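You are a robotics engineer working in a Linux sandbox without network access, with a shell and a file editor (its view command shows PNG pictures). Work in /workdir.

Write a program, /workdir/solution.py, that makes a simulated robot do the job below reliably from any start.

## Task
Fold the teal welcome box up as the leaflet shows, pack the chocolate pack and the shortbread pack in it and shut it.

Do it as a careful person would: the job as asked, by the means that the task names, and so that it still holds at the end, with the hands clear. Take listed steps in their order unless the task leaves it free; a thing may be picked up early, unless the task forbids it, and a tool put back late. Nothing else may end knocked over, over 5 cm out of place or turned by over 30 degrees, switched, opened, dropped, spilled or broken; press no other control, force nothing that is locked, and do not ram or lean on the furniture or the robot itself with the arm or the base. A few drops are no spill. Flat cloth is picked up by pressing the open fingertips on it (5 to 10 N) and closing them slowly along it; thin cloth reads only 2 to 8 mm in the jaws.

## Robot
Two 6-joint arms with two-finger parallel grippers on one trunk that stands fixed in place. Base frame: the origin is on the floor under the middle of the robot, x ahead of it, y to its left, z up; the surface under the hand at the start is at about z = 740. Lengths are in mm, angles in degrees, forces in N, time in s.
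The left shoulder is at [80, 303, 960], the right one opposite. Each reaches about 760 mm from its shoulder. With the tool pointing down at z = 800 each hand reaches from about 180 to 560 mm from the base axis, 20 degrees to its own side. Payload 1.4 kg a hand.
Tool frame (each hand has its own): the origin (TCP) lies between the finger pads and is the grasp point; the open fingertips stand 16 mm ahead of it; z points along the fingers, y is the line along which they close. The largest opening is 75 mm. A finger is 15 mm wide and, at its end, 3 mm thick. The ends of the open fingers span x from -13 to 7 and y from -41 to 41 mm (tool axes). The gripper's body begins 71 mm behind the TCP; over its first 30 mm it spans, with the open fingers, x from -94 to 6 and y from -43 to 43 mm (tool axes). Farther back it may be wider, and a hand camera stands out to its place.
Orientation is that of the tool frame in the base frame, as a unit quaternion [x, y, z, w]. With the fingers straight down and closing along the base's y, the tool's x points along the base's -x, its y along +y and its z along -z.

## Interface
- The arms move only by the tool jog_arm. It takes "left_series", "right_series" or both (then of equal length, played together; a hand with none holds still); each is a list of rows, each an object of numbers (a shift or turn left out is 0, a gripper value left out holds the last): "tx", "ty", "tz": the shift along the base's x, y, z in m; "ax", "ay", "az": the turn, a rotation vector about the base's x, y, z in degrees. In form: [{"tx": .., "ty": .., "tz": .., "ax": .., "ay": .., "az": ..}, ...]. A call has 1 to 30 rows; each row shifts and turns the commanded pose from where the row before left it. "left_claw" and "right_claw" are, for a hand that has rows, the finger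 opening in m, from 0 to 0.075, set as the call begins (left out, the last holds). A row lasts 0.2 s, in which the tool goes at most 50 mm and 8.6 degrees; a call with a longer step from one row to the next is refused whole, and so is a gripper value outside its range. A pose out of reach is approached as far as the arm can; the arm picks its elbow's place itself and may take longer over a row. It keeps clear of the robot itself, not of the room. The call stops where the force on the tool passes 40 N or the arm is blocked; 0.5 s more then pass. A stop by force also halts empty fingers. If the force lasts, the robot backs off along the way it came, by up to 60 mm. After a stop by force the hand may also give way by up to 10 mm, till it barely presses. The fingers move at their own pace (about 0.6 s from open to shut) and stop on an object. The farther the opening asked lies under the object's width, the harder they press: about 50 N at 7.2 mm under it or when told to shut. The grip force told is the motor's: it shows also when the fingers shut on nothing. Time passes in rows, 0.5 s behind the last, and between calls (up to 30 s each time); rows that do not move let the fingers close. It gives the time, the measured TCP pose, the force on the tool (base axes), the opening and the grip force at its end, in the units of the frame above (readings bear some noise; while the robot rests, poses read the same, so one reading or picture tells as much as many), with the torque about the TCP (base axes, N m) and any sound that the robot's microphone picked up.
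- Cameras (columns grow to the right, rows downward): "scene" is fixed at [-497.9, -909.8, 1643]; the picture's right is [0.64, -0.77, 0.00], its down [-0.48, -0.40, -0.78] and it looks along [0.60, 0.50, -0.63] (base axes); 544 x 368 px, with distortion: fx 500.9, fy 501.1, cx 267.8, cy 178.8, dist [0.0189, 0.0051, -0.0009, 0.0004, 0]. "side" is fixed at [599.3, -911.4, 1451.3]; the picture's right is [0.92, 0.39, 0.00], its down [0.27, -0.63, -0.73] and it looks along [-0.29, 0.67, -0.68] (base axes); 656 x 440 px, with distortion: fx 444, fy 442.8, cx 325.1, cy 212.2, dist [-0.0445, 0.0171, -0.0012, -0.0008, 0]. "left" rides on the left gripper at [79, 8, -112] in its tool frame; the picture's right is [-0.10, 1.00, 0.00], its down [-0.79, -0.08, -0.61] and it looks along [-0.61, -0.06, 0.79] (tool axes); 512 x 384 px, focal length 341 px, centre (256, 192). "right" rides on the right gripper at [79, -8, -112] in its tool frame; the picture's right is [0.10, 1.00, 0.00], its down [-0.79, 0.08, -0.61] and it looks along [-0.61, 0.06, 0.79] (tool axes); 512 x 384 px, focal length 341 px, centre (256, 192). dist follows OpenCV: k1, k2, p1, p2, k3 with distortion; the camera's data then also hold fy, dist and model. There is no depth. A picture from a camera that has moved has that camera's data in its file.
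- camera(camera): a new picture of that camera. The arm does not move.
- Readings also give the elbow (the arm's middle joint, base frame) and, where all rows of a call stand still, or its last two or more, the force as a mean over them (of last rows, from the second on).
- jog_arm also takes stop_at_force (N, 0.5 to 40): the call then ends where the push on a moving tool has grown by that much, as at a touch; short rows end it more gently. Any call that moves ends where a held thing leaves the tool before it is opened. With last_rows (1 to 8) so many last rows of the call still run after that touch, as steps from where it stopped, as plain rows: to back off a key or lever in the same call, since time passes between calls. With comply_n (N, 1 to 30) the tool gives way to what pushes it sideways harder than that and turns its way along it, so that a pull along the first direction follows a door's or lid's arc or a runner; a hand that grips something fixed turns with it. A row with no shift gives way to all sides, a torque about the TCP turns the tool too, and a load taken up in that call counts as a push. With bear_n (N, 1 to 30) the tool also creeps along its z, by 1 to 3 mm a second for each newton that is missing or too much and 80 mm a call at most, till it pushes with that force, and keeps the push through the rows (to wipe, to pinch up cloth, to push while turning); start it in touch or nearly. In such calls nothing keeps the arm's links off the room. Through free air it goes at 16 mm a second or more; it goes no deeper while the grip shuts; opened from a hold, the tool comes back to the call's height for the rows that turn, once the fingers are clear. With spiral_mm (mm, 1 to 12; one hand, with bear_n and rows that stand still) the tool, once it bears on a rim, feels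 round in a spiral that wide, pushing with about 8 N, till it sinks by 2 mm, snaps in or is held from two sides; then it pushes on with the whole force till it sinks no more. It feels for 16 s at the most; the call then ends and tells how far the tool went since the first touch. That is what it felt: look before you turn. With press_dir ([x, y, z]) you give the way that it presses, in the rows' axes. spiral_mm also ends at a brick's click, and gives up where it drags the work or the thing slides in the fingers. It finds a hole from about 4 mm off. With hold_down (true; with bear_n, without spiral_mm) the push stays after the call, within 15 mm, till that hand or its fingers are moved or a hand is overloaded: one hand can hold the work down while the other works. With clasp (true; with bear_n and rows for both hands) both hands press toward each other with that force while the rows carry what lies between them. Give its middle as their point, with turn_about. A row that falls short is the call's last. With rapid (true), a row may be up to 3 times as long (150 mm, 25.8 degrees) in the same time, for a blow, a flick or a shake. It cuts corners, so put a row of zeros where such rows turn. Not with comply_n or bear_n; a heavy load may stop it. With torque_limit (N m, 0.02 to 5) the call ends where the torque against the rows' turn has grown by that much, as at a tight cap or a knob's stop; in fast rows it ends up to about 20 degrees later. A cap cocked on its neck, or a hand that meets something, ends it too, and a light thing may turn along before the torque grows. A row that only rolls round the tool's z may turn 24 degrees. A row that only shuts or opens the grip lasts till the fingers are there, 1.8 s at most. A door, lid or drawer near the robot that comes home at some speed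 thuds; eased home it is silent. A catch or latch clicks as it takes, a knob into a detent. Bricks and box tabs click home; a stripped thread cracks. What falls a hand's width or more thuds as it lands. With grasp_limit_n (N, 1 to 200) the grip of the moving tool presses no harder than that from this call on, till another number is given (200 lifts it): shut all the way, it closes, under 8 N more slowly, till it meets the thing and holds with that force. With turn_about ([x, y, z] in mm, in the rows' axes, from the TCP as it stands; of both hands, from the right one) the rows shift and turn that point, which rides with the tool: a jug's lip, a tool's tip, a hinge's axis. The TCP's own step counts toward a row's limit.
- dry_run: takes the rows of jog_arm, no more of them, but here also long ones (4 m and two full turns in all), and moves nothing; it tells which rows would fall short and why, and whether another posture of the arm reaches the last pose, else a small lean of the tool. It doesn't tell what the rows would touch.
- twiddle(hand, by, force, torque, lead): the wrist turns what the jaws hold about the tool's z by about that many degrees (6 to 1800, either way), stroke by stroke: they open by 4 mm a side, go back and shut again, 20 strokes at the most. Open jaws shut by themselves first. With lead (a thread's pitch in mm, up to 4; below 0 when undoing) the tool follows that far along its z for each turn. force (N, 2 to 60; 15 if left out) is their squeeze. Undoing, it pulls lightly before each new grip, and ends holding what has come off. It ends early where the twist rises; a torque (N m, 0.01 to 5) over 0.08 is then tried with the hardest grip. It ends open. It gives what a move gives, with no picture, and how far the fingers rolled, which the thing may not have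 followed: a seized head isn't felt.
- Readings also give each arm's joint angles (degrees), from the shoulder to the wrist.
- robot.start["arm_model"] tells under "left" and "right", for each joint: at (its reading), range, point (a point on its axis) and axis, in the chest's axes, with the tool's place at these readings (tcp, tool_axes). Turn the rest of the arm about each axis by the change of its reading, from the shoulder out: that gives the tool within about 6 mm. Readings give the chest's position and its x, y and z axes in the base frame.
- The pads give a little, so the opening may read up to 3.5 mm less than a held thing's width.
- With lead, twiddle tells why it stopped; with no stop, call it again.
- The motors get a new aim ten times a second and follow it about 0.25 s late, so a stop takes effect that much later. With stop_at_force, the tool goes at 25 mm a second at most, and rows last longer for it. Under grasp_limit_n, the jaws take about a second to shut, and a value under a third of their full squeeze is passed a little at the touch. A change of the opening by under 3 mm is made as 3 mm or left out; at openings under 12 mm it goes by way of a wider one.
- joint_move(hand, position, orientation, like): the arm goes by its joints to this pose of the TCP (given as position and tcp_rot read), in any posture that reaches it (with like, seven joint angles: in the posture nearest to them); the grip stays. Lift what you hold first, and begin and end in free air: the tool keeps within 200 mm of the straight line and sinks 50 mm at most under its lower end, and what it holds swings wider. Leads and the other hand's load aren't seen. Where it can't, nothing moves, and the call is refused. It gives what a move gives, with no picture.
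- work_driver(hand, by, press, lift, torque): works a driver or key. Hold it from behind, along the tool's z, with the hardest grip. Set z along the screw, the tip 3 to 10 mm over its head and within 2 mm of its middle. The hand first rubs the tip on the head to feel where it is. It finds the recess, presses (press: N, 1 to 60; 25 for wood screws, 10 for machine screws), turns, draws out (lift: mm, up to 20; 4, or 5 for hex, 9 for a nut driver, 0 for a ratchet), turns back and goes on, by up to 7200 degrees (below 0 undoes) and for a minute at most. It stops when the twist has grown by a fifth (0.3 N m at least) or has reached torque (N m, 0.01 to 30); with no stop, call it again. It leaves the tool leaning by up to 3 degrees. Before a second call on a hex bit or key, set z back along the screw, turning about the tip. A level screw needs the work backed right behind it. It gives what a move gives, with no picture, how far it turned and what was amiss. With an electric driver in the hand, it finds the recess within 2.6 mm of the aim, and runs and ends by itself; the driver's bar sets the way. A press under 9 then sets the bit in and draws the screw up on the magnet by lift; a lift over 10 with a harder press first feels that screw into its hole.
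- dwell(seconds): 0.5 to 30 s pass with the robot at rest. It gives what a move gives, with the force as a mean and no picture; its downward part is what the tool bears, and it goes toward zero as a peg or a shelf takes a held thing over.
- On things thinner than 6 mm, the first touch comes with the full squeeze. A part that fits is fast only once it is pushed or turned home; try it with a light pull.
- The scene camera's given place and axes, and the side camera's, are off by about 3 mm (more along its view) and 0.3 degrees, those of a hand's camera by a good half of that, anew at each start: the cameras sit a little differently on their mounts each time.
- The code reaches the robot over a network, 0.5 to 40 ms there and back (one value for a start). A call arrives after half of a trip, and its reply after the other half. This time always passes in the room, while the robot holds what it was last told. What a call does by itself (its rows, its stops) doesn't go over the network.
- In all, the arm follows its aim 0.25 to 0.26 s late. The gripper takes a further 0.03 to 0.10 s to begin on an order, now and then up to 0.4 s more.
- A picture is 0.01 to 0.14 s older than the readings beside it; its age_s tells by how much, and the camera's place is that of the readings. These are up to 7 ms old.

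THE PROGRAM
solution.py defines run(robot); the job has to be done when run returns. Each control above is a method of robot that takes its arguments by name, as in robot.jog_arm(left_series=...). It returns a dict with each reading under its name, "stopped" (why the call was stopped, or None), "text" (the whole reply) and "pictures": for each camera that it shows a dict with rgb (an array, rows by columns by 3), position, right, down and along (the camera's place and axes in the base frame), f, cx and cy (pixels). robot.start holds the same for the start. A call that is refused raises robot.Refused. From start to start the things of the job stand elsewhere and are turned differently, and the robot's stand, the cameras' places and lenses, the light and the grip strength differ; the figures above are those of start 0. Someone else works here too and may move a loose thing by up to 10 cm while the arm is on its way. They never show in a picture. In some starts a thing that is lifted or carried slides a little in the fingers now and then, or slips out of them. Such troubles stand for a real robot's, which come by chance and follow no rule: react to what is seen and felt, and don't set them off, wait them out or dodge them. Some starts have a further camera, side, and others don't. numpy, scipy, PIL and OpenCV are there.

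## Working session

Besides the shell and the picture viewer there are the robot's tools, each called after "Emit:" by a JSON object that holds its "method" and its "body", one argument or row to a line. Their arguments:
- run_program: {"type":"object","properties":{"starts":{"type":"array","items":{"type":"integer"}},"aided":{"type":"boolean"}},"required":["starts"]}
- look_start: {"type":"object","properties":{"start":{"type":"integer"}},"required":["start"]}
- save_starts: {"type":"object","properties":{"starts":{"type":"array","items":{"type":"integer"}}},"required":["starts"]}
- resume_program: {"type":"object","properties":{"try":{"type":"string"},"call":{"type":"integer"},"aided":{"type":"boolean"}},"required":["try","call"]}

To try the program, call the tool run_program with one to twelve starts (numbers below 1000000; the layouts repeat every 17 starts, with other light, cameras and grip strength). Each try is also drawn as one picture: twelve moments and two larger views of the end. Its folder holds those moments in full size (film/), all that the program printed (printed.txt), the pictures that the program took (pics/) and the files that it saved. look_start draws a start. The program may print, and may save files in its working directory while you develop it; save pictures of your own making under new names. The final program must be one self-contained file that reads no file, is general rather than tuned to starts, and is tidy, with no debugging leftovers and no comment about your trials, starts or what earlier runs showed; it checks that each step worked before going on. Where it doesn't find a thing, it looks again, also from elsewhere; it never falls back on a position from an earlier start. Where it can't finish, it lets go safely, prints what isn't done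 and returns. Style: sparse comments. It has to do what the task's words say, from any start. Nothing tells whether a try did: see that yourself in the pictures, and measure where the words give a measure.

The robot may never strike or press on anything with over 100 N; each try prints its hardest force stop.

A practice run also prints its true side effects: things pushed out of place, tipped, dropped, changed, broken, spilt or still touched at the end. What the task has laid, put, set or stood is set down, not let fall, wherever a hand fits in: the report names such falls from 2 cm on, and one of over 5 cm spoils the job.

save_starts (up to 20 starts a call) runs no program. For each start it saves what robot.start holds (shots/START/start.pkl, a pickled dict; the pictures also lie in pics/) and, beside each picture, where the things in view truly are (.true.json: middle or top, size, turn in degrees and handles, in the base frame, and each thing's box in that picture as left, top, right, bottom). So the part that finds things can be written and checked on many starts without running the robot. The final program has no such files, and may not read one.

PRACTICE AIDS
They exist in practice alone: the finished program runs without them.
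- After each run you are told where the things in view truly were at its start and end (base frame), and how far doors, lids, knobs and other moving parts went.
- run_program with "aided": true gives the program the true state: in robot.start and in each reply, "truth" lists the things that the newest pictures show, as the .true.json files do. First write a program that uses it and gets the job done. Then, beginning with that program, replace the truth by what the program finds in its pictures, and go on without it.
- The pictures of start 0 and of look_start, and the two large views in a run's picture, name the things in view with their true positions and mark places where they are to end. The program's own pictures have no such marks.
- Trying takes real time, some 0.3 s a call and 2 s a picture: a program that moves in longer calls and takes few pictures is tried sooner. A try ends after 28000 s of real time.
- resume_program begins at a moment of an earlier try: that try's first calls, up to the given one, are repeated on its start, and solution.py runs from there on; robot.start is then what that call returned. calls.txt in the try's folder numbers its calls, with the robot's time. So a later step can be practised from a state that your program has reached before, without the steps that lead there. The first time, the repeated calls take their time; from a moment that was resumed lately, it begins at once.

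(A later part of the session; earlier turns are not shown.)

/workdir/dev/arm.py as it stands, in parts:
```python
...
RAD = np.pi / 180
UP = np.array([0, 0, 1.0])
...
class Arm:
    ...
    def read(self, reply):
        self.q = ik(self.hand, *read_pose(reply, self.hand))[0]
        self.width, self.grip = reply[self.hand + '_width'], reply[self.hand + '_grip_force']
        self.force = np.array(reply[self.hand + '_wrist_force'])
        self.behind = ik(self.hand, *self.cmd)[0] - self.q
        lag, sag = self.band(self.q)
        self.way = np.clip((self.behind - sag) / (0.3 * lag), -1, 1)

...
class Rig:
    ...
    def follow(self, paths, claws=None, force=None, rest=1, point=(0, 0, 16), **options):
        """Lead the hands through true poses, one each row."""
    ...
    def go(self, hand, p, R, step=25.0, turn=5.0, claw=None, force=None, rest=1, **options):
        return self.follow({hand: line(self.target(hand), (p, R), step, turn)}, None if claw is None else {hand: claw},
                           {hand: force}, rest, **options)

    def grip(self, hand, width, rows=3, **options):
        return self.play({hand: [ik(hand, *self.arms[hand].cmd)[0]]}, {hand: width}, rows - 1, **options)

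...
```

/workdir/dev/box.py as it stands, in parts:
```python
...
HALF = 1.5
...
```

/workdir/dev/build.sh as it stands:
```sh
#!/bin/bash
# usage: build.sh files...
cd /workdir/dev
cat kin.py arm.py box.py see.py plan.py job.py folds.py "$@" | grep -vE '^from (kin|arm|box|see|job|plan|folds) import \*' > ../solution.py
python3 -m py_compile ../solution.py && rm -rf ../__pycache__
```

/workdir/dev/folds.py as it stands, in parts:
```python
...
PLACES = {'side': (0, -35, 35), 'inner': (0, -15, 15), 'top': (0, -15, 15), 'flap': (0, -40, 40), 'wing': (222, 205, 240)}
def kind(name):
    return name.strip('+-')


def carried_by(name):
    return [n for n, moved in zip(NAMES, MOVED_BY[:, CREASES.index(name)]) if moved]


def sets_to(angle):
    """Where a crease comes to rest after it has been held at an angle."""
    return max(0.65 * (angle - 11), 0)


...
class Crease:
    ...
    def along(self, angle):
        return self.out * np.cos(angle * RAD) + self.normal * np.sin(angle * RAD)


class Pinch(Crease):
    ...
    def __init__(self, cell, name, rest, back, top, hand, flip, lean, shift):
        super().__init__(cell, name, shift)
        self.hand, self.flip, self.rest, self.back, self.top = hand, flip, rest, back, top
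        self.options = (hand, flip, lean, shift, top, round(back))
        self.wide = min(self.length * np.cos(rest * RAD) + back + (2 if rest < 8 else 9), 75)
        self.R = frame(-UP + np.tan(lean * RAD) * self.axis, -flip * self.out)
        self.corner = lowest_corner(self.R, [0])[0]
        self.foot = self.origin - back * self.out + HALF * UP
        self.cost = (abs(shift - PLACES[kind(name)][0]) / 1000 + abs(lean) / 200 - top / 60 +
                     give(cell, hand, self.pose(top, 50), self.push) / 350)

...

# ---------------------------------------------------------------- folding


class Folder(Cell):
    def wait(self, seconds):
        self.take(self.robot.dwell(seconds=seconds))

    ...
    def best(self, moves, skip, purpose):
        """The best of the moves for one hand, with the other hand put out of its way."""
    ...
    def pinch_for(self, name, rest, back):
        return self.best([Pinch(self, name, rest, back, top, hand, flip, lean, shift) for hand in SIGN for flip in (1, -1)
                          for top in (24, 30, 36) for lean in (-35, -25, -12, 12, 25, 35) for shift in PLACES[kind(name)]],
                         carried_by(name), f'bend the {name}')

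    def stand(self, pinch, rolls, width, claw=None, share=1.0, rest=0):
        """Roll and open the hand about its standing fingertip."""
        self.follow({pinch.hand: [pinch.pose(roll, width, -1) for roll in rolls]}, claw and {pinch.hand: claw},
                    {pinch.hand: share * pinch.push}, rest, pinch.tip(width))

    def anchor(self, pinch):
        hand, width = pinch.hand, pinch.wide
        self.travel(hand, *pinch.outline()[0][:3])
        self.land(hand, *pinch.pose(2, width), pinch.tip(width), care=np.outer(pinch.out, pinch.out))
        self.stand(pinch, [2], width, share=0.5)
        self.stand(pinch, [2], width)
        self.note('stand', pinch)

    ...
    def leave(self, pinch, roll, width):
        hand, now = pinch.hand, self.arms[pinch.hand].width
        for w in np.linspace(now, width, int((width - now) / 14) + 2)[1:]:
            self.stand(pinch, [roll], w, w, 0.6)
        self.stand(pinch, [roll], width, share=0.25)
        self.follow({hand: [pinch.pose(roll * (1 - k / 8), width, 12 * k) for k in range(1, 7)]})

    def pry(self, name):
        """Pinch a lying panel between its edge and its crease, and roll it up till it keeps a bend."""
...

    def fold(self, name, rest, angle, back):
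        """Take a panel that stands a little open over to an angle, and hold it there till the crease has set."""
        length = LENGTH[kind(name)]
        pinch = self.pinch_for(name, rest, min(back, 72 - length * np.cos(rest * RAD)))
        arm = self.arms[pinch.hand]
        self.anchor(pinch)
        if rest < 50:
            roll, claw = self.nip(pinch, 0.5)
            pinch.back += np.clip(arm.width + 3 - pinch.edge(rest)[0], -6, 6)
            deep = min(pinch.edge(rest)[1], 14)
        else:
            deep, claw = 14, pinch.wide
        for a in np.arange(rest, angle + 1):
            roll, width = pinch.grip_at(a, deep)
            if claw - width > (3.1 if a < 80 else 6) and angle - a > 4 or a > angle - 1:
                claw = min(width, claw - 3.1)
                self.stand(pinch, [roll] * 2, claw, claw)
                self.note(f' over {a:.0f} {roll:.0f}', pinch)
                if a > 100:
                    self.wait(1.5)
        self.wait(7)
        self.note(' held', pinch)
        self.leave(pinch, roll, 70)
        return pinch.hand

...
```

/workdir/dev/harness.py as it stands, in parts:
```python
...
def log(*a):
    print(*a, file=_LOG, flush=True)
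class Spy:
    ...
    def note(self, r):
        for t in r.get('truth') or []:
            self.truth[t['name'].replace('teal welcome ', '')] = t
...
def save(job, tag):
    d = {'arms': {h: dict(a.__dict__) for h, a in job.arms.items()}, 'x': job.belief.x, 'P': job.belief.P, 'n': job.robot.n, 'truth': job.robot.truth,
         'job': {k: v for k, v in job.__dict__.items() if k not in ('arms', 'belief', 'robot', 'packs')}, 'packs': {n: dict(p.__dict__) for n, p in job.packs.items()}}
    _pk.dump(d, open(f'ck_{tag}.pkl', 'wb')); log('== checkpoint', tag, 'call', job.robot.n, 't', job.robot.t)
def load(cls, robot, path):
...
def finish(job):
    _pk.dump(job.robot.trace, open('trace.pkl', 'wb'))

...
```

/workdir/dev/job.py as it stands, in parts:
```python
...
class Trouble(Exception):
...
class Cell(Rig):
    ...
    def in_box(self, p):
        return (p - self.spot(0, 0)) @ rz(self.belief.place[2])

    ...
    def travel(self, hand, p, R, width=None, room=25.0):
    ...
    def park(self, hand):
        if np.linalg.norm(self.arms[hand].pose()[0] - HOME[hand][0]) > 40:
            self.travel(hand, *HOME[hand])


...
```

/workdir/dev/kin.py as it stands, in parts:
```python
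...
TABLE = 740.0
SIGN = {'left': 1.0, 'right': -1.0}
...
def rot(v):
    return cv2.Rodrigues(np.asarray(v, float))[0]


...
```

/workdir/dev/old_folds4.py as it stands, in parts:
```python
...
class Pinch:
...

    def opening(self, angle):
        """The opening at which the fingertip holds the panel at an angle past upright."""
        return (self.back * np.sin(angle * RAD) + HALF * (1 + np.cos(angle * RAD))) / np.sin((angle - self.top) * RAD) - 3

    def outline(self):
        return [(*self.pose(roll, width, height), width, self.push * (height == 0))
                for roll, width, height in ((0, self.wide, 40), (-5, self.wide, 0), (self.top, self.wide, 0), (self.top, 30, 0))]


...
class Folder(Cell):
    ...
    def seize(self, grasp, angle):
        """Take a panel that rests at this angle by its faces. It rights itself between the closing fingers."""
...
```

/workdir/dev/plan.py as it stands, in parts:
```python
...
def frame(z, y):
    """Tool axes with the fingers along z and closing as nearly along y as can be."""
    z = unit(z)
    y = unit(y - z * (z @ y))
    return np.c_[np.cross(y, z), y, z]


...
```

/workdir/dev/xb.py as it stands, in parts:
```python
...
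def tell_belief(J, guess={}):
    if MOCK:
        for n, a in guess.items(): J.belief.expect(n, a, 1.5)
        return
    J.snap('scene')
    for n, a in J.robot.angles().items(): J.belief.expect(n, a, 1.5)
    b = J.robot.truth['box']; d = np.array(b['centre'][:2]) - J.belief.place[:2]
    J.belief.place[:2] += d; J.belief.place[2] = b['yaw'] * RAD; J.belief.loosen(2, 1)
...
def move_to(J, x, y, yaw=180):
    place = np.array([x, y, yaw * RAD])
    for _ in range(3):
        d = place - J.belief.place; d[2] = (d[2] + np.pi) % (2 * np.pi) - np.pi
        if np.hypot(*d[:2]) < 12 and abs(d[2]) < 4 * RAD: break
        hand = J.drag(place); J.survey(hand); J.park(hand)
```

View /workdir/runs/036_start10/film.png

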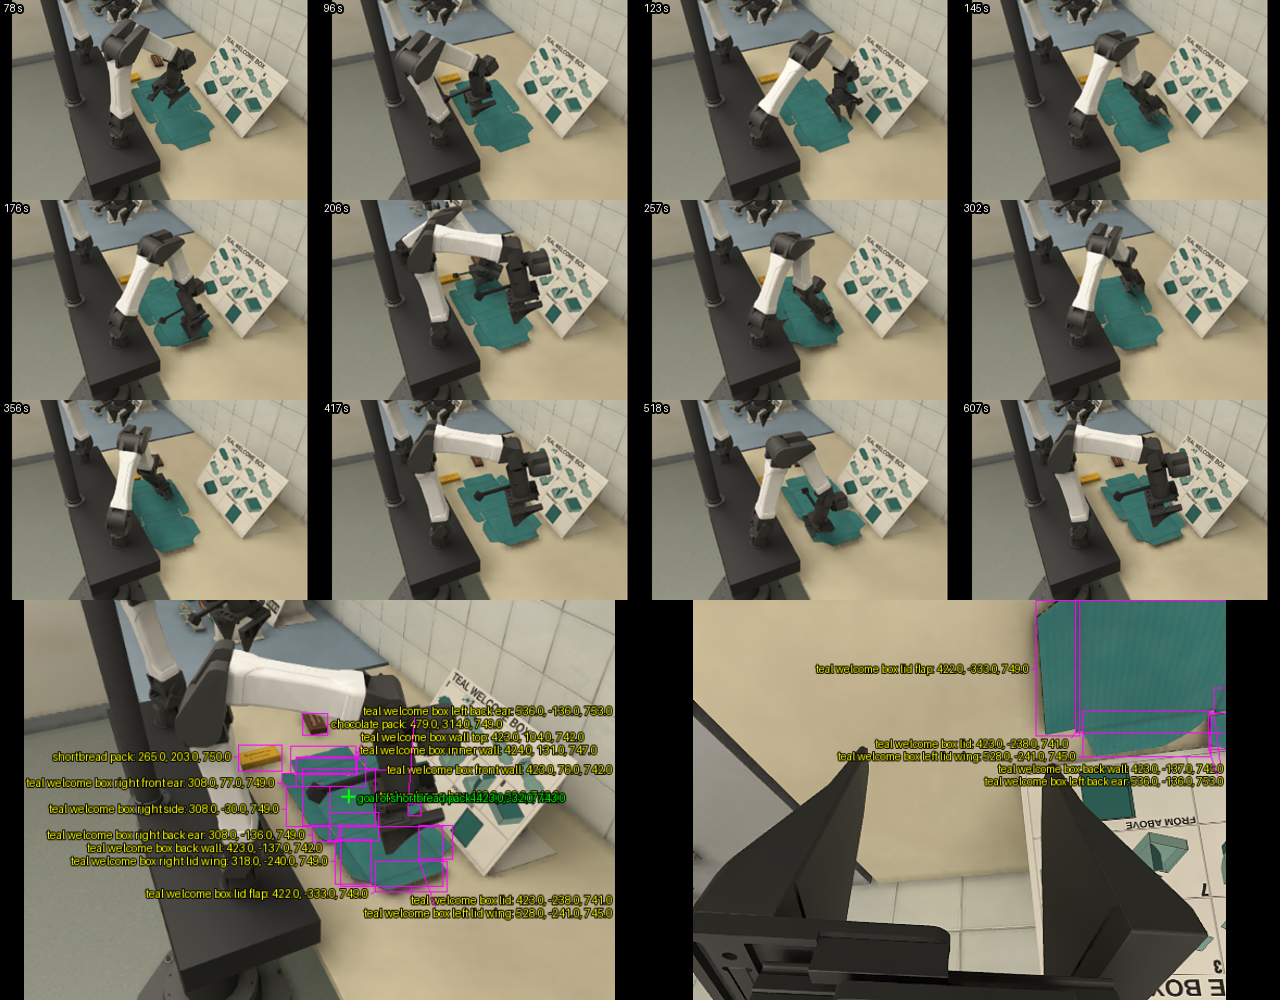

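```bash
cd /workdir/dev; sed -n '/^class Grasp/,/^# ------/p' old_folds4.py; sed -n '/def seize/,$p' old_folds4.py; cat x6.py x8.py
```

```text
class Grasp:
    """A panel held by its faces and turned about its crease, between the angles low and high."""

    def __init__(self, cell, name, low, high, hand, flip, lean, shift):
        self.hand, self.low, self.high, self.options = hand, low, high, (hand, flip, lean, shift, low, high)
        parent, at, axis, _ = PANELS[name]
        R, t = (part[NAMES.index(parent)] for part in panel_frames(cell.belief.place, cell.belief.angles))
        self.length = LENGTH[name.strip('+-')]
        self.origin = R @ [*np.add(at, np.abs(axis) * shift), 0] + t
        self.axis, self.normal = R @ [*axis, 0], R[:, 2]
        self.out = np.cross(self.normal, self.axis)
        self.R = frame(-self.out * np.cos(lean * RAD) + self.axis * np.sin(lean * RAD), flip * self.normal)
        self.tip = np.array([6.0 if self.R[:, 0] @ self.out < 0 else -5.0, 0, 16])
        self.cost = 0.03 * (shift != PLACES[name.strip('+-')][0]) + abs(lean) / 200 + (low - high) / 60

    def along(self, angle):
        return self.out * np.cos(angle * RAD) + self.normal * np.sin(angle * RAD)

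    def pose(self, angle, depth=18.0):
        R = rot(self.axis * angle * RAD) @ self.R
        return self.origin + self.along(angle) * (self.length - depth) - R @ self.tip, R

    def edge(self, angle):
        return self.origin + self.along(angle) * self.length - self.along(angle + 90) * HALF

    def depth(self, angle, gap):
        """How deep the edge of a low panel can lie between the fingers."""
        face = self.along(self.low + 90)
        return min((self.edge(angle)[2] - (gap + 3) * face[2] - TABLE) / self.along(self.low)[2], 20)

    def scoop(self, angle, width, depth, gap=0.0):
        """The open hand with its outer finger behind the edge of a low panel."""
        R = self.pose(self.low)[1]
        return self.edge(angle) - depth * self.along(self.low) + (width / 2 - gap) * self.along(self.low + 90) - R @ self.tip, R

    def outline(self):
        return [(*self.scoop(20, 60, depth, 8), 60, 0 * UP) for depth in (-30, 14)] + [
            (*self.pose(angle), 3, 0 * UP) for angle in np.linspace(self.low, self.high, 4)]


class Drag:
    """Both open fingertips pressing on the card and taking it along."""

    def __init__(self, cell, place, hand, y, spin, lean):
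        self.hand, self.options = hand, (hand, y, spin, lean)
        at, now = cell.spot(0, y, 2 * HALF), cell.belief.place
        across = heading(bearing(hand, at) + spin)
        self.R = frame(-UP + np.tan(lean * RAD) * np.cross(across, UP), across)
        self.tip = lowest_corner(self.R, [0])
        self.p, self.centre = at - self.R @ self.tip, cell.spot(0, 0)
        self.shift, self.turn = np.r_[place[:2] - now[:2], 0], (place[2] - now[2] + np.pi) % (2 * np.pi) - np.pi
        self.cost = 0.1 * (abs(y) != 106) + give(cell, hand, (self.p, self.R), -9 * UP) / 200

    def at(self, t, height=0.0):
        p, R = swung((self.p, self.R), self.centre, UP * self.turn * t)
        return p + self.shift * t + height * UP, R

    def outline(self):
        return [(*self.at(t, height), 75, -9 * UP * (height == 0)) for t, height in ((0, 40), (0, 0), (0.5, 0), (1, 0), (1, 40))]


class Folder(Cell):
    def wait(self, seconds):
        self.take(self.robot.dwell(seconds=seconds))

    def drag(self, place):
        moves = [Drag(self, place, hand, y, spin, lean) for hand in SIGN for y in (-106, 0, 106, 200)
                 for spin in range(0, 360, 30) for lean in (-25, -10, 10, 25)]
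        drag = self.choose(moves, ())[0]
        hand = drag.hand
        self.note('drag', None, drag.options)
        self.travel(hand, *drag.at(0, 25), 75)
        self.go(hand, *drag.at(0, -1), 8)
        self.follow({hand: [(*drag.at(0), -9 * UP)] * 2}, point=drag.tip)
        start = self.arms[hand].pose()
        way = drag.at(1)[0] - drag.p
        n = int(max(np.linalg.norm(way) / 10, abs(drag.turn) / RAD / 2)) + 2
        pull = 4 * way / (np.linalg.norm(way) + 5) - 9 * UP
        self.follow({hand: [(*drag.at(k / n), pull) for k in range(n + 1)]}, point=drag.tip)
        extra, twist = np.zeros(3), 0.0
        for _ in range(4):
            p, R = self.arms[hand].pose()
            short, askew = (way - p + start[0]) * [1, 1, 0], drag.turn - rotvec(R @ start[1].T)[2]
            self.note(' short', hand, short, round(askew / RAD, 1))
            if np.linalg.norm(short) < 4 and abs(askew) < 1.5 * RAD:
                break
            extra, twist = extra + short, twist + askew
            goal = drag.at(1)
            self.follow({hand: [(goal[0] + extra, rz(twist) @ goal[1], pull)] * 2}, point=drag.tip)
        p, R = self.arms[hand].pose()
        self.follow({hand: [(p, R, -5 * UP)] + [(p + height * UP, R) for height in (2, 12, 25, 40)]})
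        self.belief.place[:] += [*drag.shift[:2], drag.turn]
        self.belief.loosen(6, 4)
        return hand

    def pair(self, moves, skip, spots):
        """The best move together with the other hand's hold on one of the spots."""
        moves = self.choose(moves, skip)[:14]
        holds = self.choose([Hold(self, hand, x, y, turn, lean, spin) for hand in {OTHER[move.hand] for move in moves}
                             for x, y in spots for turn in (-60, -30, 0, 30, 60) for lean in (20, 40) for spin in (90, 180, 270)], ())
        best = (-np.inf, None, None)
        for move in moves:
            space = self.beside(move)
            for hold in holds:
                if hold.hand != move.hand and min(move.fit, hold.fit) - move.cost - hold.cost > best[0]:
                    fit = min(move.fit, hold.fit, (space.gaps(space.arm.solve(hold.p, hold.R)[0], 0)[1] - 10) / 25)
                    if fit > 0:
                        best = max(best, (fit - move.cost - hold.cost, move, hold), key=lambda b: b[0])
        if best[1] is None:
            raise Trouble('there is no room for both hands')
        self.note('pair', None, best[1].options, round(best[1].fit, 2), best[2].options, round(best[0] + best[1].cost + best[2].cost, 2))
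        return best[1:]

    def hold(self, hold):
        hand = hold.hand
        self.travel(hand, hold.p + 30 * UP, hold.R, 0)
        self.go(hand, hold.p - UP, hold.R, 8)
        self.follow({hand: [(hold.p - UP, hold.R, share * hold.push) for share in (0.25, 0.5, 0.75, 1)]}, point=hold.tip)

    def unhold(self, hold):
        self.follow({hold.hand: [(hold.p, hold.R, share * hold.push) for share in (0.6, 0.3, 0)] +
                     [(hold.p + height * UP, hold.R) for height in (10, 25, 45)]}, point=hold.tip)

    def pinch_for(self, name, back, tops):
        pinches = self.choose([Pinch(self, name, back, top, hand, flip, lean, shift) for hand in SIGN for flip in (1, -1) for top in tops
                               for lean in (-35, -25, -12, 12, 25, 35) for shift in PLACES[name.strip('+-')]], carried_by(name))
        if not pinches:
            raise Trouble(f'no hand can get at the {name}')
        self.note(name, None, pinches[0].options, round(pinches[0].fit, 2), round(back))
        return pinches[0]

    def stand(self, pinch, states, claw=None, share=1.0, **options):
        """Roll and open the hand about its standing fingertip."""
        hand = pinch.hand
        return self.follow({hand: [pinch.pose(roll, width, -1) for roll, width in states]}, None if claw is None else {hand: claw},
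                           {hand: share * pinch.push}, point=pinch.inner(states[-1][1]), **options)

    def anchor(self, pinch, rise):
        width = pinch.wide
        self.travel(pinch.hand, *pinch.pose(0, width, rise + 20), width)
        self.land(pinch.hand, *pinch.pose(0, width), pinch.inner(width), within=2.5, care=np.outer(pinch.out, pinch.out))
        self.stand(pinch, [(0, width)], share=0.5, rest=0)
        self.stand(pinch, [(0, width)])
        self.note('stand', pinch)

    def level(self, pinch, drop):
        """Roll till the outer fingertip is this much lower than the inner one. Returns the roll that does it."""
        arm, roll = self.arms[pinch.hand], 0.0
        for _ in range(8):
            missing = drop + np.diff(pinch.tips(arm)[:, 1])[0]
            if missing < 0.3:
                break
            roll -= np.clip(0.9 * missing, 0.5, 2)
            self.stand(pinch, [(roll, pinch.wide)], rest=0)
        self.note('level', pinch, round(roll, 1))
        return roll

    def jaws(self, pinch, roll, width, step=9.0):
        """Change the opening in steps, the hand moving so that the standing finger stays."""
        now = self.arms[pinch.hand].width
        for w in np.linspace(now, width, int(abs(width - now) / step) + 2)[1:]:
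            self.stand(pinch, [(roll, w)], w, rest=0)

    def leave(self, pinch, roll):
        width = self.arms[pinch.hand].width
        self.stand(pinch, [(roll, width)], share=0.3, rest=0)
        self.follow({pinch.hand: [pinch.pose(roll * (1 - k / 6), width, 12 * k) for k in range(1, 7)]})

    def nip(self, pinch, roll):
        """Close on the panel's edge, lightly: a hard squeeze would pop it off the fingertip."""
        arm, claw, squeeze = self.arms[pinch.hand], pinch.length - 5, []
        for width in (claw + 8, claw + 4, claw):
            self.stand(pinch, [(roll, claw + 8)], width, share=0.35, rest=0)
            squeeze.append(arm.grip)
        for _ in range(11):
            self.stand(pinch, [(roll, pinch.length + 3)], claw)
            squeeze.append(arm.grip)
            if 4.5 < arm.grip < 8.5:
                break
            if arm.grip < 2.5:
                claw -= 3.1
            else:
                claw += (arm.grip - 6.5) / 4.4
                self.grip(pinch.hand, claw + 3.6, 1)
        self.note('nip', pinch, squeeze)

    def pry(self, pinch, angle):
        """Pinch a low panel between its edge and its crease, and roll it up till it keeps a bend."""
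        arm = self.arms[pinch.hand]
        self.anchor(pinch, pinch.length * np.sin(max(angle, 0) * RAD))
        roll = self.level(pinch, self.random.uniform(3.5, 4.3) if angle < 6 else 2.5)
        self.nip(pinch, roll)
        width = pinch.length + 3
        for rolls in np.array_split(np.linspace(roll, pinch.top, int(pinch.top / 3))[1:], 4):
            self.stand(pinch, [(r, width) for r in rolls], rest=0)
            self.note(f' roll {rolls[-1]:.0f}', None, arm.width, arm.grip)
        if arm.grip > 2:
            self.wait(6)
        self.stand(pinch, [(pinch.top, width + 12)], arm.width + 12)
        self.leave(pinch, pinch.top)

    def overfold(self, pinch, angle):
        self.anchor(pinch, pinch.length)
        self.stand(pinch, [(roll, 75) for roll in np.linspace(0, pinch.top, 6)])
        for a in np.linspace(angle - 36, angle, 3):
            self.jaws(pinch, pinch.top, pinch.opening(a))
            self.note(f'over {a:.0f}', pinch)
            self.wait(2)
        self.wait(6)
        self.note('held', pinch)
        self.jaws(pinch, pinch.top, 70, 14)
        self.leave(pinch, pinch.top)

    def grasp_for(self, name, lows, highs):
        grasps = self.choose([Grasp(self, name, low, high, hand, flip, lean, shift) for hand in SIGN for flip in (1, -1)
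                              for low in lows for high in highs for lean in (-45, -30, -15, 0, 15, 30, 45)
                              for shift in PLACES[name.strip('+-')]], carried_by(name))
        if not grasps:
            raise Trouble(f'no hand can take hold of the {name}')
        self.note(name, None, grasps[0].options, round(grasps[0].fit, 2))
        return grasps[0]

    def seize(self, grasp, angle):
        """Take a panel that rests at this angle by its faces. It rights itself between the closing fingers."""
        hand, arm, depth = grasp.hand, self.arms[grasp.hand], grasp.depth(angle, 0)
        self.travel(hand, *grasp.scoop(angle, 60, -25, 8), 60)
        self.go(hand, *grasp.scoop(angle, 60, -4, 8), 8)
        self.go(hand, *grasp.scoop(angle, 60, depth + 1, 8), 6, rest=0)
        down = -4 * UP * (depth < 20)
        self.follow({hand: [(*grasp.scoop(angle, 60, depth + 1, 8), down)]})
        self.note('down', hand, self.in_box(grasp.scoop(angle, 60, depth, 8)[0]), self.in_box(arm.pose()[0]), round(depth, 1))
        angles = np.linspace(angle, grasp.low, 7)
        widths = np.minimum((depth * np.sin((grasp.low - angles) * RAD) + 3) / np.cos((grasp.low - angles) * RAD), 44)
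        claw, trace = 60, []
        for a, width, ahead in zip(np.r_[angle, angles], np.r_[widths[0], widths], np.r_[widths[:-1], 0, 0]):
            claw = max(min(ahead - 1, claw - 3.1), 0)
            self.follow({hand: [(*grasp.scoop(a, width, depth), down * (a < angles[3]))]}, {hand: claw}, rest=0)
            trace.append(f'{arm.width:.0f}/{arm.grip:.0f}')
        self.note('shut', hand, *trace)
        return depth if arm.width > 1.2 else 0

    def bend(self, grasp, depth, start, end):
        angles = np.linspace(start, end, int(abs(end - start) / 5) + 2)[1:]
        self.follow({grasp.hand: [grasp.pose(angle, depth) for angle in angles]})
        self.note(f'bend {end:.0f}', grasp.hand)

    def release(self, grasp, depth, angle):
        self.grip(grasp.hand, 30)
        self.note('open', grasp.hand)
        self.go(grasp.hand, *grasp.pose(angle, -25), 12)

    def check(self, hand, name, angle, spread):
        """See where a crease has come to rest."""
        self.belief.expect(name, angle, spread)
        self.belief.loosen(6, 2)
        if self.look(hand) < 0.6 or self.belief.doubt(name) > 1.5:
            _, at, axis, _ = PANELS[name]
            self.survey(hand, self.spot(*np.add(at, np.abs(axis) * PLACES[name.strip('+-')][0])), 50)
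        return self.belief.angle(name)

    def raise_panel(self, name, highs):
        length = LENGTH[name.strip('+-')]
        for _ in range(10):
            angle = self.belief.angle(name)
            if angle > sets_to(highs[0]) - 6:
                return
            if angle < 11:
                pinch = self.pinch_for(name, 8, (28, 36, 44))
                self.pry(pinch, angle)
                self.check(pinch.hand, name, 14, 9)
                continue
            grasp = self.grasp_for(name, (65, 72, 80), highs)
            depth, rest = self.seize(grasp, angle), sets_to(grasp.high)
            if depth:
                self.bend(grasp, depth, grasp.low, grasp.high)
                self.wait(9)
                self.note('held')
                self.bend(grasp, depth, grasp.high, rest + 4)
            self.release(grasp, depth, rest if depth else grasp.low)
            self.check(grasp.hand, name, rest if depth else angle, 10)
        raise Trouble(f'the {name} does not stay up')
    def seize(self, grasp, angle):
        """Take a panel that rests at this angle by its faces. It rights itself between the closing fingers."""
        hand, arm, depth = grasp.hand, self.arms[grasp.hand], grasp.depth(angle, 0)
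        self.travel(hand, *grasp.scoop(angle, 60, -25, 8), 60)
        self.go(hand, *grasp.scoop(angle, 60, -4, 8), 8)
        self.go(hand, *grasp.scoop(angle, 60, depth + 1, 8), 6, rest=0)
        down = -4 * UP * (depth < 20)
        self.follow({hand: [(*grasp.scoop(angle, 60, depth + 1, 8), down)]})
        self.note('down', hand, self.in_box(grasp.scoop(angle, 60, depth, 8)[0]), self.in_box(arm.pose()[0]), round(depth, 1))
        angles = np.linspace(angle, grasp.low, 7)
        widths = np.minimum((depth * np.sin((grasp.low - angles) * RAD) + 3) / np.cos((grasp.low - angles) * RAD), 44)
        claw, trace = 60, []
        for a, width, ahead in zip(np.r_[angle, angles], np.r_[widths[0], widths], np.r_[widths[:-1], 0, 0]):
            claw = max(min(ahead - 1, claw - 3.1), 0)
            self.follow({hand: [(*grasp.scoop(a, width, depth), down * (a < angles[3]))]}, {hand: claw}, rest=0)
            trace.append(f'{arm.width:.0f}/{arm.grip:.0f}')
        self.note('shut', hand, *trace)
        return depth if arm.width > 1.2 else 0

    def bend(self, grasp, depth, start, end):
        angles = np.linspace(start, end, int(abs(end - start) / 5) + 2)[1:]
        self.follow({grasp.hand: [grasp.pose(angle, depth) for angle in angles]})
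        self.note(f'bend {end:.0f}', grasp.hand)

    def release(self, grasp, depth, angle):
        self.grip(grasp.hand, 30)
        self.note('open', grasp.hand)
        self.go(grasp.hand, *grasp.pose(angle, -25), 12)

    def check(self, hand, name, angle, spread):
        """See where a crease has come to rest."""
        self.belief.expect(name, angle, spread)
        self.belief.loosen(6, 2)
        if self.look(hand) < 0.6 or self.belief.doubt(name) > 1.5:
            _, at, axis, _ = PANELS[name]
            self.survey(hand, self.spot(*np.add(at, np.abs(axis) * PLACES[name.strip('+-')][0])), 50)
        return self.belief.angle(name)

    def raise_panel(self, name, highs):
        length = LENGTH[name.strip('+-')]
        for _ in range(10):
            angle = self.belief.angle(name)
            if angle > sets_to(highs[0]) - 6:
                return
            if angle < 11:
                pinch = self.pinch_for(name, 8, (28, 36, 44))
                self.pry(pinch, angle)
                self.check(pinch.hand, name, 14, 9)
                continue
            grasp = self.grasp_for(name, (65, 72, 80), highs)
            depth, rest = self.seize(grasp, angle), sets_to(grasp.high)
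            if depth:
                self.bend(grasp, depth, grasp.low, grasp.high)
                self.wait(9)
                self.note('held')
                self.bend(grasp, depth, grasp.high, rest + 4)
            self.release(grasp, depth, rest if depth else grasp.low)
            self.check(grasp.hand, name, rest if depth else angle, 10)
        raise Trouble(f'the {name} does not stay up')
def run(robot):
    J = load(Cell, robot, '/workdir/runs/014_start10/ck_ready.pkl'); robot = J.robot; B = J.belief
    L, A = J.arms['left'], J.arms['right']
    def tip(A, o): p, R2 = A.pose(); return J.in_box(p + R2 @ o)
    out = J.way(-1, 0)
    R = frame(-UP - .25 * out + np.tan(30 * RAD) * J.way(0, -1), -out); o = tipoff(R, 0, 0)
    def pose(a, r=27, off=0):
        c, s = np.cos(a * RAD), np.sin(a * RAD)
        return J.spot(-91.5 - r * c - (4.5 + off) * s, 25, 1.5 + r * s - (4.5 + off) * c) - R @ o, R
    def st(tag): log(tag, tip(A, o), A.force, np.degrees(A.behind), robot.tell())
    home = J.spot(-132, 25, 28) - R @ o, R
    log(A.solve(*home)[1])
    J.go('right', *home, 10); st('at')
    for a, f, wait in ((128, 4, 20), (128, 4, 0), (128, 4, 0), (128, 4, 0), (128, 4, 0), (128, 4, 20), (100, 2, 0), (100, 2, 0), (138, 5, 20)):
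        path = [(*pose(b, 37), f * b / a * (-np.sin(b * RAD) * out + np.cos(b * RAD) * UP)) for b in np.linspace(60, a, 10)]
        J.follow({'right': path}, point=o); st(f'fold {a}')
        if wait: robot.dwell(seconds=wait); st('wait')
        J.follow({'right': [pose(b, 28, 0) for b in np.linspace(a, 70, 8)] + [home]}); st('  free')
    J.snap('right'); J.snap('scene')
    save(J, 'end'); finish(J)
def trial(J, name, b, top, drop, mode):
    P = J.pinch_for(name, b, (top,)); A = J.arms[P.hand]
    w0 = P.edge(-2, 0)[0] + 9
    J.travel(P.hand, *P.pose(0, w0, 20), w0)
    J.land(P.hand, *P.pose(0, w0), P.inner(w0), within=2.5, care=np.outer(P.out, P.out))
    J.snap(P.hand)
    J.stand(P, [(0, w0)], share=0.5, rest=0); J.stand(P, [(0, w0)]); J.note('stand', P)
    roll = 0
    for _ in range(10):
        missing = drop + np.diff(P.tips(A)[:, 1])[0]
        if missing < 0.25: break
        roll -= np.clip(0.9 * missing, 0.5, 2); J.stand(P, [(roll, w0)], rest=0)
    J.note('level', P, round(roll, 1))
    claw = w0 - 9
    for k in range(5):
        J.stand(P, [(roll, claw + 1)], claw); J.note(f'nip {claw:.0f}', P)
        if A.grip > 5.5: break
        claw -= 3.1
    w = A.width
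    for a, c in ((roll, 4), (4, 14), (14, 25), (25, top)):
        if mode and a > 0: claw -= 3.1; w -= 3
        J.stand(P, [(r, w) for r in np.linspace(a, c, 4)[1:]], claw, rest=0); J.note(f' roll {c}', P)
    for k in range(3): J.wait(2); J.note(' held', P)
    J.jaws(P, top, min(w + 14, 75), 12); J.leave(P, top); J.snap(P.hand); J.note('end')
    J.belief.expect(name, J.robot.angles().get(name, 0), 1); J.belief.loosen(5, 2); J.look(P.hand)
def run(robot):
    J = load(Folder, robot, '/workdir/runs/024_start10/ck_placed.pkl'); robot = J.robot
    try:
        J.snap('scene'); tell_packs(J)
        for name, b, top, drop, mode in (('side-', 6, 35, 4, 0), ('wing-', 6, 35, 4, 0), ('flap', 6, 35, 4, 0), ('inner', 6, 35, 4, 0), ('side+', 6, 30, 4, 0), ('wing+', 6, 30, 4, 0)):
            try: trial(J, name, b, top, drop, mode)
            except Trouble as e: log(e)
    finally: finish(J)
```

```bash
cd /workdir/dev; python3 - <<'E'
import pickle
t=pickle.load(open('/workdir/runs/036_start10/trace.pkl','rb'))
for n,name,k,r,_ in t:
    if 143<=n<=157 or 207<=n<=214:
        print(n,name,k.get('right_claw'),r.get('right_width'),r.get('right_grip_force'),r.get('right_wrist_force'),r.get('right_torque'))
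E
grep -v '^look' /workdir/runs/031_start10/log.txt | cut -c1-140 | sed -n '1,60p'
```

```text
143 jog_arm 0.06880000000000001 70.6 10.2 [5.8, 1.7, 21.8] [0.01, 0.89, 0.03]
144 jog_arm 0.06559447400685879 65.6 0.0 [5.4, 2.6, 21.4] [0.06, 1.01, 0.02]
145 jog_arm 0.06231106574054523 62.5 0.0 [5.3, 2.2, 20.4] [0.03, 0.97, 0.04]
146 jog_arm 0.05915891964031424 59.4 0.0 [5.6, 2.2, 18.7] [0.01, 0.87, 0.1]
147 jog_arm 0.05601977472328893 56.3 0.1 [6.0, 1.5, 18.6] [-0.03, 0.68, 0.17]
148 jog_arm 0.049802946194539635 49.7 0.1 [6.9, 0.2, 15.1] [-0.04, 0.45, 0.15]
149 jog_arm 0.04320059250043832 42.2 0.0 [7.0, -0.4, 13.9] [-0.02, 0.28, 0.15]
150 dwell None 42.2 0.1 [8.5, -1.2, 13.8] [-0.02, 0.27, 0.13]
151 jog_arm 0.03660651162264606 35.6 2.9 [8.8, 0.0, 13.4] [0.0, 0.24, 0.11]
152 dwell None 35.6 2.5 [7.9, -0.7, 11.9] [0.01, 0.23, 0.1]
153 jog_arm 0.03035408905619155 33.0 13.7 [6.0, -0.5, 14.1] [0.0, 0.2, 0.1]
154 dwell None 33.0 14.0 [8.3, -0.6, 13.7] [0.01, 0.2, 0.15]
155 jog_arm 0.02418981434253392 26.8 15.8 [6.6, 0.7, 16.5] [0.01, 0.21, 0.02]
156 dwell None 26.8 15.9 [5.7, 0.0, 15.8] [0.02, 0.23, 0.01]
157 jog_arm 0.017796625397745614 21.1 17.7 [7.1, -0.3, 16.0] [0.02, 0.24, 0.07]
207 jog_arm 0.06880000000000001 70.2 6.8 [4.3, 3.2, 21.1] [-0.23, 0.81, 0.09]
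208 jog_arm 0.06551745534988665 64.9 0.1 [4.5, 1.4, 21.9] [-0.14, 0.87, 0.16]
209 jog_arm 0.06226411418989481 61.6 0.0 [3.5, 2.2, 20.1] [-0.17, 0.77, 0.11]
210 jog_arm 0.05882862881233404 58.1 0.1 [3.6, 3.1, 17.0] [-0.08, 0.62, 0.0]
211 jog_arm 0.05555567360154173 54.8 0.1 [4.8, 2.8, 16.7] [-0.02, 0.48, 0.0]
212 jog_arm 0.04938049710444054 48.8 0.0 [4.6, 1.8, 15.0] [-0.15, 0.19, 0.16]
213 jog_arm 0.04301265689332358 41.8 0.0 [5.3, 1.3, 14.8] [-0.16, 0.16, 0.15]
214 jog_arm 0.036838838136732305 36.1 0.1 [4.8, 1.2, 14.8] [-0.19, 0.11, 0.16]
37 drag  ('right', 106, 60, -10) T 376,-20 y178 
41  short tip [ 17.1 112.4   1.2] w 75.0 F [10.3  4.8 11.8] [-5.3 -0.8  0. ] 0.6 T 367,-25 y179 
42  short tip [ 20.5 114.5   1.3] w 75.0 F [10.1  4.1 11.6] [-1.9  1.1  0. ] 0.3 T 363,-27 y179 
46 side-  ('right', 1, -12, 35, 44) 0.95 8 T 363,-27 y179 
51 stand in [-10.1  -1.8] out [55.8 -2.4] w 62.9 g 0.0 T 363,-27 y179 
53 level in [-9.2 -1.1] out [56.4 -4.6] w 62.7 g 0.1 -3.1 T 364,-27 y179 
57 nip in [-2.7 -1.7] out [52.3 -4.1] w 52.1 g 6.8 [0.0, 13.7, 6.8] T 367,-27 y179 
58 roll in [-6.6 -3.9] out [31.8 32.9] w 50.2 g 0.1 T 367,-27 y179 side-=5
62 side-  ('right', 1, -25, 0, 44) 1 8 T 366,-27 y179 
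67 stand in [-10.6  -2.1] out [56.4 -2.6] w 64.0 g 0.0 T 366,-27 y179 
70 level in [-9.5 -0.6] out [57.2 -4.3] w 63.8 g 0.0 -4.1 T 366,-27 y179 
78 nip in [ 1.4 -2. ] out [51.5 -3.8] w 47.1 g 7.0 [0.1, 11.5, 2.2, 1.7, 15.6, 7.0] T 369,-27 y178 
79 roll in [-7.5 -3.4] out [27.9 30.5] w 46.0 g 0.4 T 362,-29 y178 side-=47
83 side-  ('right', 1, -30, 35, 80, 142) 1 T 363,-28 y178 
87 down tip [-112.9   32.4    7.4] w 58.7 F [ 2.7 -0.7 11.1] [-116.6   37.8   20.9] [-115.4   40.4   21. ] 16.6 T 363,-28 y178 
88 close tip [-119.2   30.8    5.7] w 32.6 F [-5.6 -1.3  6.2] 7.4 T 362,-28 y178 
89 rise tip [-84.5  33.5  34.9] w 2.6 F [ 8.7  1.5 -1.4] 27.9 T 347,-28 y177 side-=74
90 firm tip [-84.4  33.4  34.9] w 2.4 F [7.2 1.1 0. ] 27.6 T 347,-28 y177 
91 bend 142 tip [-60.   31.5  22.4] w 2.6 F [1.8 0.7 7.9] T 358,-29 y179 side-=139 fear-=-4 bear-=-4
92 held  T 358,-30 y178 fear-=-8 bear-=-9
93 bend 89 tip [-93.   28.9  38.8] w 2.2 F [-10.8  -2.7   1.3] T 364,-25 y178 z743 t1 side-=88 fear-=-1 bear-=-1
94 open tip [-90.9  29.2  38.9] w 30.4 F [-10.3  -3.    1.5] T 361,-25 y178 side-=83
== checkpoint side- call 98 t 180.3
98 wing-  ('right', 1, 12, 240, 44) 1 8 T 361,-25 y178 
105 stand in [-7.5 -1.7] out [50.5 -1.8] w 55.0 g 0.1 T 361,-25 y178 
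108 level in [-8.3 -0.7] out [49.4 -4.6] w 54.8 g 0.0 -4.3 T 361,-25 y178 
111 nip in [ 0.2 -1.7] out [41.6 -3.9] w 38.5 g 5.7 [0.1, 0.1, 5.7] T 362,-26 y178 
112 roll in [-9.6 -4.1] out [19.4 23.1] w 36.7 g 0.0 T 360,-24 y178 
118 wing-  ('right', 1, 12, 240, 44) 1 8 T 360,-24 y177 
127 stand in [-5.8 -1.2] out [51.8 -0.6] w 54.6 g 0.1 T 360,-24 y177 
130 level in [-6.8 -0.8] out [50.7 -4.1] w 54.6 g 0.2 -4.4 T 360,-24 y177 
133 nip in [-1.7 -1.2] out [45.3 -3.7] w 44.0 g 5.8 [2.5, 5.8] T 361,-24 y178 
134 roll in [-9.6 -3.6] out [23.4 27.3] w 42.2 g 0.0 T 359,-24 y178 wing-=2
140 wing-  ('right', 1, 12, 240, 44) 1 8 T 358,-23 y177 
145 stand in [-10.8  -1.1] out [47.2 -1.7] w 55.0 g 0.0 T 358,-23 y177 
148 level in [-11.   -0.4] out [46.7 -4.3] w 54.8 g 0.2 -3.8 T 359,-24 y177 
151 nip in [-3.  -1.3] out [44.4 -3.5] w 44.4 g 5.4 [4.4, 5.4] T 359,-24 y178 
152 roll in [-9.9 -3.3] out [23.5 27.9] w 42.7 g 0.1 T 358,-24 y178 
158 wing-  ('right', 1, 12, 240, 44) 1 8 T 357,-23 y177 
165 stand in [-9.1 -1.1] out [48.5 -1.3] w 54.6 g 0.1 T 357,-23 y177 
167 level in [-9.5 -0.3] out [47.6 -4.2] w 54.3 g 0.0 -3.7 T 358,-23 y178 
179 nip in [-1.5 -1.1] out [43.9 -3.1] w 42.5 g 7.6 [0.7, 12.9, 2.7, 9.5, 3.0, 8.5, 7.6] T 358,-24 y178 
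180 roll in [-8.6 -3.6] out [23.1 26.2] w 40.5 g 0.1 T 356,-24 y178 wing-=8
186 wing-  ('right', 1, 12, 240, 44) 1 8 T 356,-23 y177 
193 stand in [-7.1 -1. ] out [50.9 -1.1] w 55.0 g 0.1 T 356,-23 y177 
195 level in [-6.9 -0.7] out [51.1 -3.3] w 55.0 g 0.0 -2.5 T 356,-23 y177 
198 nip in [-4.2 -1.4] out [43.2 -3.3] w 44.4 g 5.9 [3.0, 5.9] T 357,-24 y178 
199 roll in [-10.8  -3. ] out [22.7 28.1] w 42.7 g 0.0 T 356,-24 y177 wing-=10
205 wing-  ('right', 1, 12, 240, 44) 1 8 T 356,-24 y177 
210 stand in [-10.8  -0.7] out [46.8 -1.2] w 54.6 g 0.2 T 356,-24 y177 
211 level in [-10.5  -0.7] out [47.2 -3.1] w 54.8 g 0.0 -1.7 T 356,-24 y177 
214 nip in [-6.1 -1.1] out [41.3 -2.8] w 44.4 g 5.8 [4.2, 5.8] T 356,-24 y177 
215 roll in [-10.4  -3. ] out [22.9 28.3] w 42.7 g 0.1 T 356,-24 y177 wing-=13
221 wing-  ('right', 1, 0, 222, 80, 130) 1 T 356,-24 y177 
225 down tip [-102.5  229.     4.8] w 59.4 F [ 1.4 -0.4  9.1] [-107.   227.    20.1] [-105.4  228.9   20.5] 8.2 T 356,-24 y177 
226 close tip [-110.1  229.7    2.7] w 32.1 F [-7.  -1.4  4.8] 0.0 T 356,-24 y177 
227 rise tip [-88.  232.   29.5] w 5.3 F [11.   1.7 -2.1] 20.8 T 341,-26 y177 wing-=58
228 firm tip [-85.  231.9  32.8] w 2.0 F [ 9.   0.9 -0.9] 57.8 T 348,-26 y176 wing-=76
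229 bend 130 tip [-65.  230.2  26. ] w 2.0 F [ 1.  -0.5  6.2] T 352,-26 y178 wing-=129
230 held  T 352,-26 y178 
```

```bash
cd /workdir/dev; cp folds.py old_folds5.py; python3 - <<'E'
s=open('folds.py').read()
grasp='''

class Grasp(Crease):
    """A panel held by its faces and turned about its crease, between the angles low and high."""

    def __init__(self, cell, name, low, high, hand, flip, lean, shift):
        super().__init__(cell, name, shift)
        self.hand, self.low, self.high, self.options = hand, low, high, (hand, flip, lean, shift, low, high)
        self.R = frame(-self.out * np.cos(lean * RAD) + self.axis * np.sin(lean * RAD), flip * self.normal)
        self.tip = np.array([6.0 if self.R[:, 0] @ self.out < 0 else -5.0, 0, 16])
        self.cost = 0.03 * (shift != PLACES[kind(name)][0]) + abs(lean) / 200 + (low - high) / 60

    def pose(self, angle, depth=18.0):
        R = rot(self.axis * angle * RAD) @ self.R
        return self.origin + self.along(angle) * (self.length - depth) - R @ self.tip, R

    def edge(self, angle):
        return self.origin + self.along(angle) * self.length - self.along(angle + 90) * HALF

    def depth(self, angle):
        """How deep the edge of a low panel can lie between the fingers."""
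        return min((self.edge(angle)[2] - 3 * self.along(self.low + 90)[2] - TABLE) / self.along(self.low)[2], 20)

    def scoop(self, angle, width, depth, gap=0.0):
        """The open hand with its outer finger behind the edge of a low panel."""
        R = self.pose(self.low)[1]
        return self.edge(angle) - depth * self.along(self.low) + (width / 2 - gap) * self.along(self.low + 90) - R @ self.tip, R

    def outline(self):
        return [(*self.scoop(20, 60, depth, 8), 60, 0 * UP) for depth in (-30, 14)] + [
            (*self.pose(angle), 3, 0 * UP) for angle in np.linspace(self.low, self.high, 4)]


# ---------------------------------------------------------------- folding
'''
s=s.replace("\n\n# ---------------------------------------------------------------- folding\n",grasp)
a=s.index("    def fold(self, name, rest, angle, back):"); b=s.index("    def check(")
s=s[:a]+'''    def seize(self, grasp, angle):
        """Take a panel that rests at this angle by its faces. It rights itself between the closing fingers."""
        hand, arm, depth = grasp.hand, self.arms[grasp.hand], grasp.depth(angle)
        self.travel(hand, *grasp.scoop(angle, 60, -25, 8), 60)
        self.go(hand, *grasp.scoop(angle, 60, -4, 8), 8)
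        self.go(hand, *grasp.scoop(angle, 60, depth + 1, 8), 6, rest=0)
        down = -4 * UP * (depth < 20)
        self.follow({hand: [(*grasp.scoop(angle, 60, depth + 1, 8), down)]})
        self.note('down', hand, self.in_box(grasp.scoop(angle, 60, depth, 8)[0]) - self.in_box(arm.pose()[0]), round(depth, 1))
        angles = np.linspace(angle, grasp.low, 7)
        widths = np.clip((depth * np.sin((grasp.low - angles) * RAD) + 3) / np.cos((grasp.low - angles) * RAD), 3, 44)
        claw, trace = 60, []
        for k, (a, width, ahead) in enumerate(zip(np.r_[angle, angles], np.r_[widths[0], widths], np.r_[widths[:-1], 0, 0])):
            claw = max(min(ahead - 1, claw - 3.1), 0)
            self.follow({hand: [(*grasp.scoop(a, width, depth), down * (k < 4))]}, {hand: claw}, rest=0)
            trace.append(f'{arm.width:.0f}/{arm.grip:.0f}')
        self.note('shut', hand, *trace)
        return depth if arm.width > 1.2 else 0

    def bend(self, grasp, depth, start, end):
        angles = np.linspace(start, end, int(abs(end - start) / 5) + 2)[1:]
        self.follow({grasp.hand: [grasp.pose(angle, depth) for angle in angles]})
        self.note(f'bend {end:.0f}', grasp.hand)

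    def release(self, grasp, angle):
        self.grip(grasp.hand, 30)
        self.go(grasp.hand, *grasp.pose(angle, -25), 12)

    def turn_up(self, name, goal):
        """Take a panel by its faces and hold it over till the crease has set."""
        angle = self.belief.angle(name)
        grasp = self.best([Grasp(self, name, low, high, hand, flip, lean, shift) for hand in SIGN for flip in (1, -1)
                           for low in (65, 72, 80) for high in (110, 120, 130, goal) for lean in range(-45, 46, 15)
                           for shift in PLACES[kind(name)]], carried_by(name), f'take hold of the {name}')
        depth, rest = self.seize(grasp, angle), sets_to(grasp.high)
        if depth:
            self.bend(grasp, depth, grasp.low, grasp.high)
            self.wait(9)
            self.bend(grasp, depth, grasp.high, rest + 4)
        self.release(grasp, rest if depth else grasp.low)
        return self.check(grasp.hand, name, rest if depth else angle, 10)

    def press_over(self, name, goal, back):
        """Close the fingers on a standing panel till it lies over at an angle, and hold it there till the crease has set."""
        rest = self.belief.angle(name)
        pinch = self.pinch_for(name, rest, back)
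        self.anchor(pinch)
        claw = pinch.wide
        self.stand(pinch, np.linspace(2, pinch.top, 7)[1:], claw)
        for angle in np.linspace(100, goal, 6):
            claw = min(pinch.opening(angle), claw - 3.1)
            self.stand(pinch, [pinch.top] * 2, claw, claw)
            self.note(f' over {angle:.0f}', pinch)
            self.wait(1.5)
        self.wait(7)
        self.leave(pinch, pinch.top, 70)
        return self.check(pinch.hand, name, sets_to(goal), 8)

    def crease(self, name, goal, back):
        """Work a panel up from the table till it rests as if it had been held at the goal angle."""
        for _ in range(10):
            angle = self.belief.angle(name)
            if angle > sets_to(goal) - 5:
                return
            if angle < 11:
                self.check(self.pry(name), name, 18, 9)
            elif angle < 55:
                self.turn_up(name, min(goal, 150))
            else:
                self.press_over(name, goal, back)
        raise Trouble(f'the {name} does not stay up')

'''+s[b:]
a=s.index("    def edge(self, angle):\n        \"\"\"From the standing"); b=s.index("    def outline(self):\n        rise")
s=s[:a]+'''    def opening(self, angle):
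        """The opening at which the rolled hand's outer finger holds the panel at an angle."""
        tilt = (angle - self.top) * RAD
        if tilt < np.pi / 2:
            return self.back * np.cos(self.top * RAD) + self.length * np.cos(tilt) - 3
        return (self.back * np.sin(angle * RAD) + HALF * (1 + np.cos(angle * RAD))) / np.sin(tilt) - 3

'''+s[b:]
s=s.replace("self.wide = min(self.length * np.cos(rest * RAD) + back + (2 if rest < 8 else 9), 75)","self.wide = 75 if rest > 50 else self.length + back + 2")
open('folds.py','w').write(s)
E
cat > x11.py <<'E'
def run(robot):
    J = load(Folder, robot, '/workdir/runs/035_start10/ck_all.pkl'); robot = J.robot
    chk = J.check
    def check(hand, name, angle, spread):
        chk(hand, name, angle, spread); seen = J.belief.angle(name)
        tell_belief(J, {name: angle}); log('   seen', name, round(seen), 'true', round(J.belief.angle(name)))
    J.check = check
    try:
        J.crease('wing-', 158, 34); J.crease('side-', 138, 24); J.crease('flap', 158, 34)
        J.park('left'); J.park('right'); save(J, 'far')
        move_to(J, 410, -25)
        J.crease('side+', 138, 24); J.crease('wing+', 158, 34)
        J.park('left'); J.park('right'); save(J, 'all')
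    except Trouble as e: log(e)
    finally: finish(J)
E
./build.sh harness.py xb.py x11.py && time python3 mock.py && grep -v '^ ' /tmp/mock/log.txt | grep -E 'bend the|take hold|no hand|move the|==' | cut -c1-120
```

```text
mock calls 129 sim 164 real 24Traceback (most recent call last):
  File "/workdir/dev/mock.py", line 23, in <module>
    try: G['run'](m)
         ~~~~~~~~^^^
  File "/workdir/solution.py", line 1533, in run
    J.park('left'); J.park('right'); save(J, 'far')
                                     ~~~~^^^^^^^^^^
  File "/workdir/solution.py", line 1465, in save
    _pk.dump(d, open(f'ck_{tag}.pkl', 'wb')); log('== checkpoint', tag, 'call', job.robot.n, 't', job.robot.t)
    ~~~~~~~~^^^^^^^^^^^^^^^^^^^^^^^^^^^^^^^^
AttributeError: Can't get local object 'run.<locals>.check'

real	0m23.954s
user	0m23.897s
sys	0m0.175s
```

```bash
cd /workdir/dev; cat >> xb.py <<'E'
_check = Folder.check
def _told_check(J, hand, name, angle, spread):
    _check(J, hand, name, angle, spread); seen = J.belief.angle(name)
    tell_belief(J, {name: angle}); log('   seen', name, round(seen), 'true', round(J.belief.angle(name)))
    return J.belief.angle(name)
Folder.check = _told_check
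E
cat > x11.py <<'E'
def run(robot):
    J = load(Folder, robot, '/workdir/runs/035_start10/ck_all.pkl'); robot = J.robot
    try:
        J.crease('wing-', 158, 34); J.crease('side-', 138, 24); J.crease('flap', 158, 34)
        J.park('left'); J.park('right'); save(J, 'far')
        move_to(J, 410, -25)
        J.crease('side+', 138, 24); J.crease('wing+', 158, 34)
        J.park('left'); J.park('right'); save(J, 'all')
    except Trouble as e: log(e)
    finally: finish(J)
E
./build.sh harness.py xb.py x11.py && time python3 mock.py && grep -v '^ ' /tmp/mock/log.txt | grep -E 'bend the|take hold|no hand|move the|==' | cut -c1-100
```

```text
mock calls 270 sim 347 real 46
132 take hold of the wing-  ('right', 1, 0, 222, 80, 130) 1 T 360,-28 y179 side-=7 inner=11 flap=21 
150 bend the wing-  ('right', 1, 12, 222, 36, 34) 1 T 360,-28 y179 
177 bend the side-  ('right', 1, -12, 35, 36, 7) 1 T 360,-28 y179 
197 take hold of the side-  ('right', 1, -30, 35, 80, 138) 1 T 360,-28 y179 
215 take hold of the flap  ('right', 1, 0, 40, 65, 130) 1 T 360,-28 y179 
233 bend the flap  ('right', 1, -12, 0, 36, 34) 1 T 360,-28 y179 
== checkpoint far call 261 t 163.6
261 move the box  ('right', -106, 30, 25) 1 T 360,-28 y179 
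268 bend the side+  ('right', -1, 25, 0, 36, 7) 1 T 360,-28 y179 
288 take hold of the side+  ('left', 1, -30, 0, 80, 130) 1 T 360,-28 y179 
307 bend the side+  ('right', -1, 25, 0, 36, 24) 1 T 360,-28 y179 
335 bend the wing+  ('right', -1, 12, 222, 30, 7) 1 T 360,-28 y179 
356 take hold of the wing+  ('right', -1, 0, 222, 72, 120) 0.94 T 360,-28 y179 
374 bend the wing+  ('right', -1, 12, 222, 30, 34) 1 T 360,-28 y179 
== checkpoint all call 402 t 346.59999999999934
real	0m46.225s
user	0m46.093s
sys	0m0.312s
```

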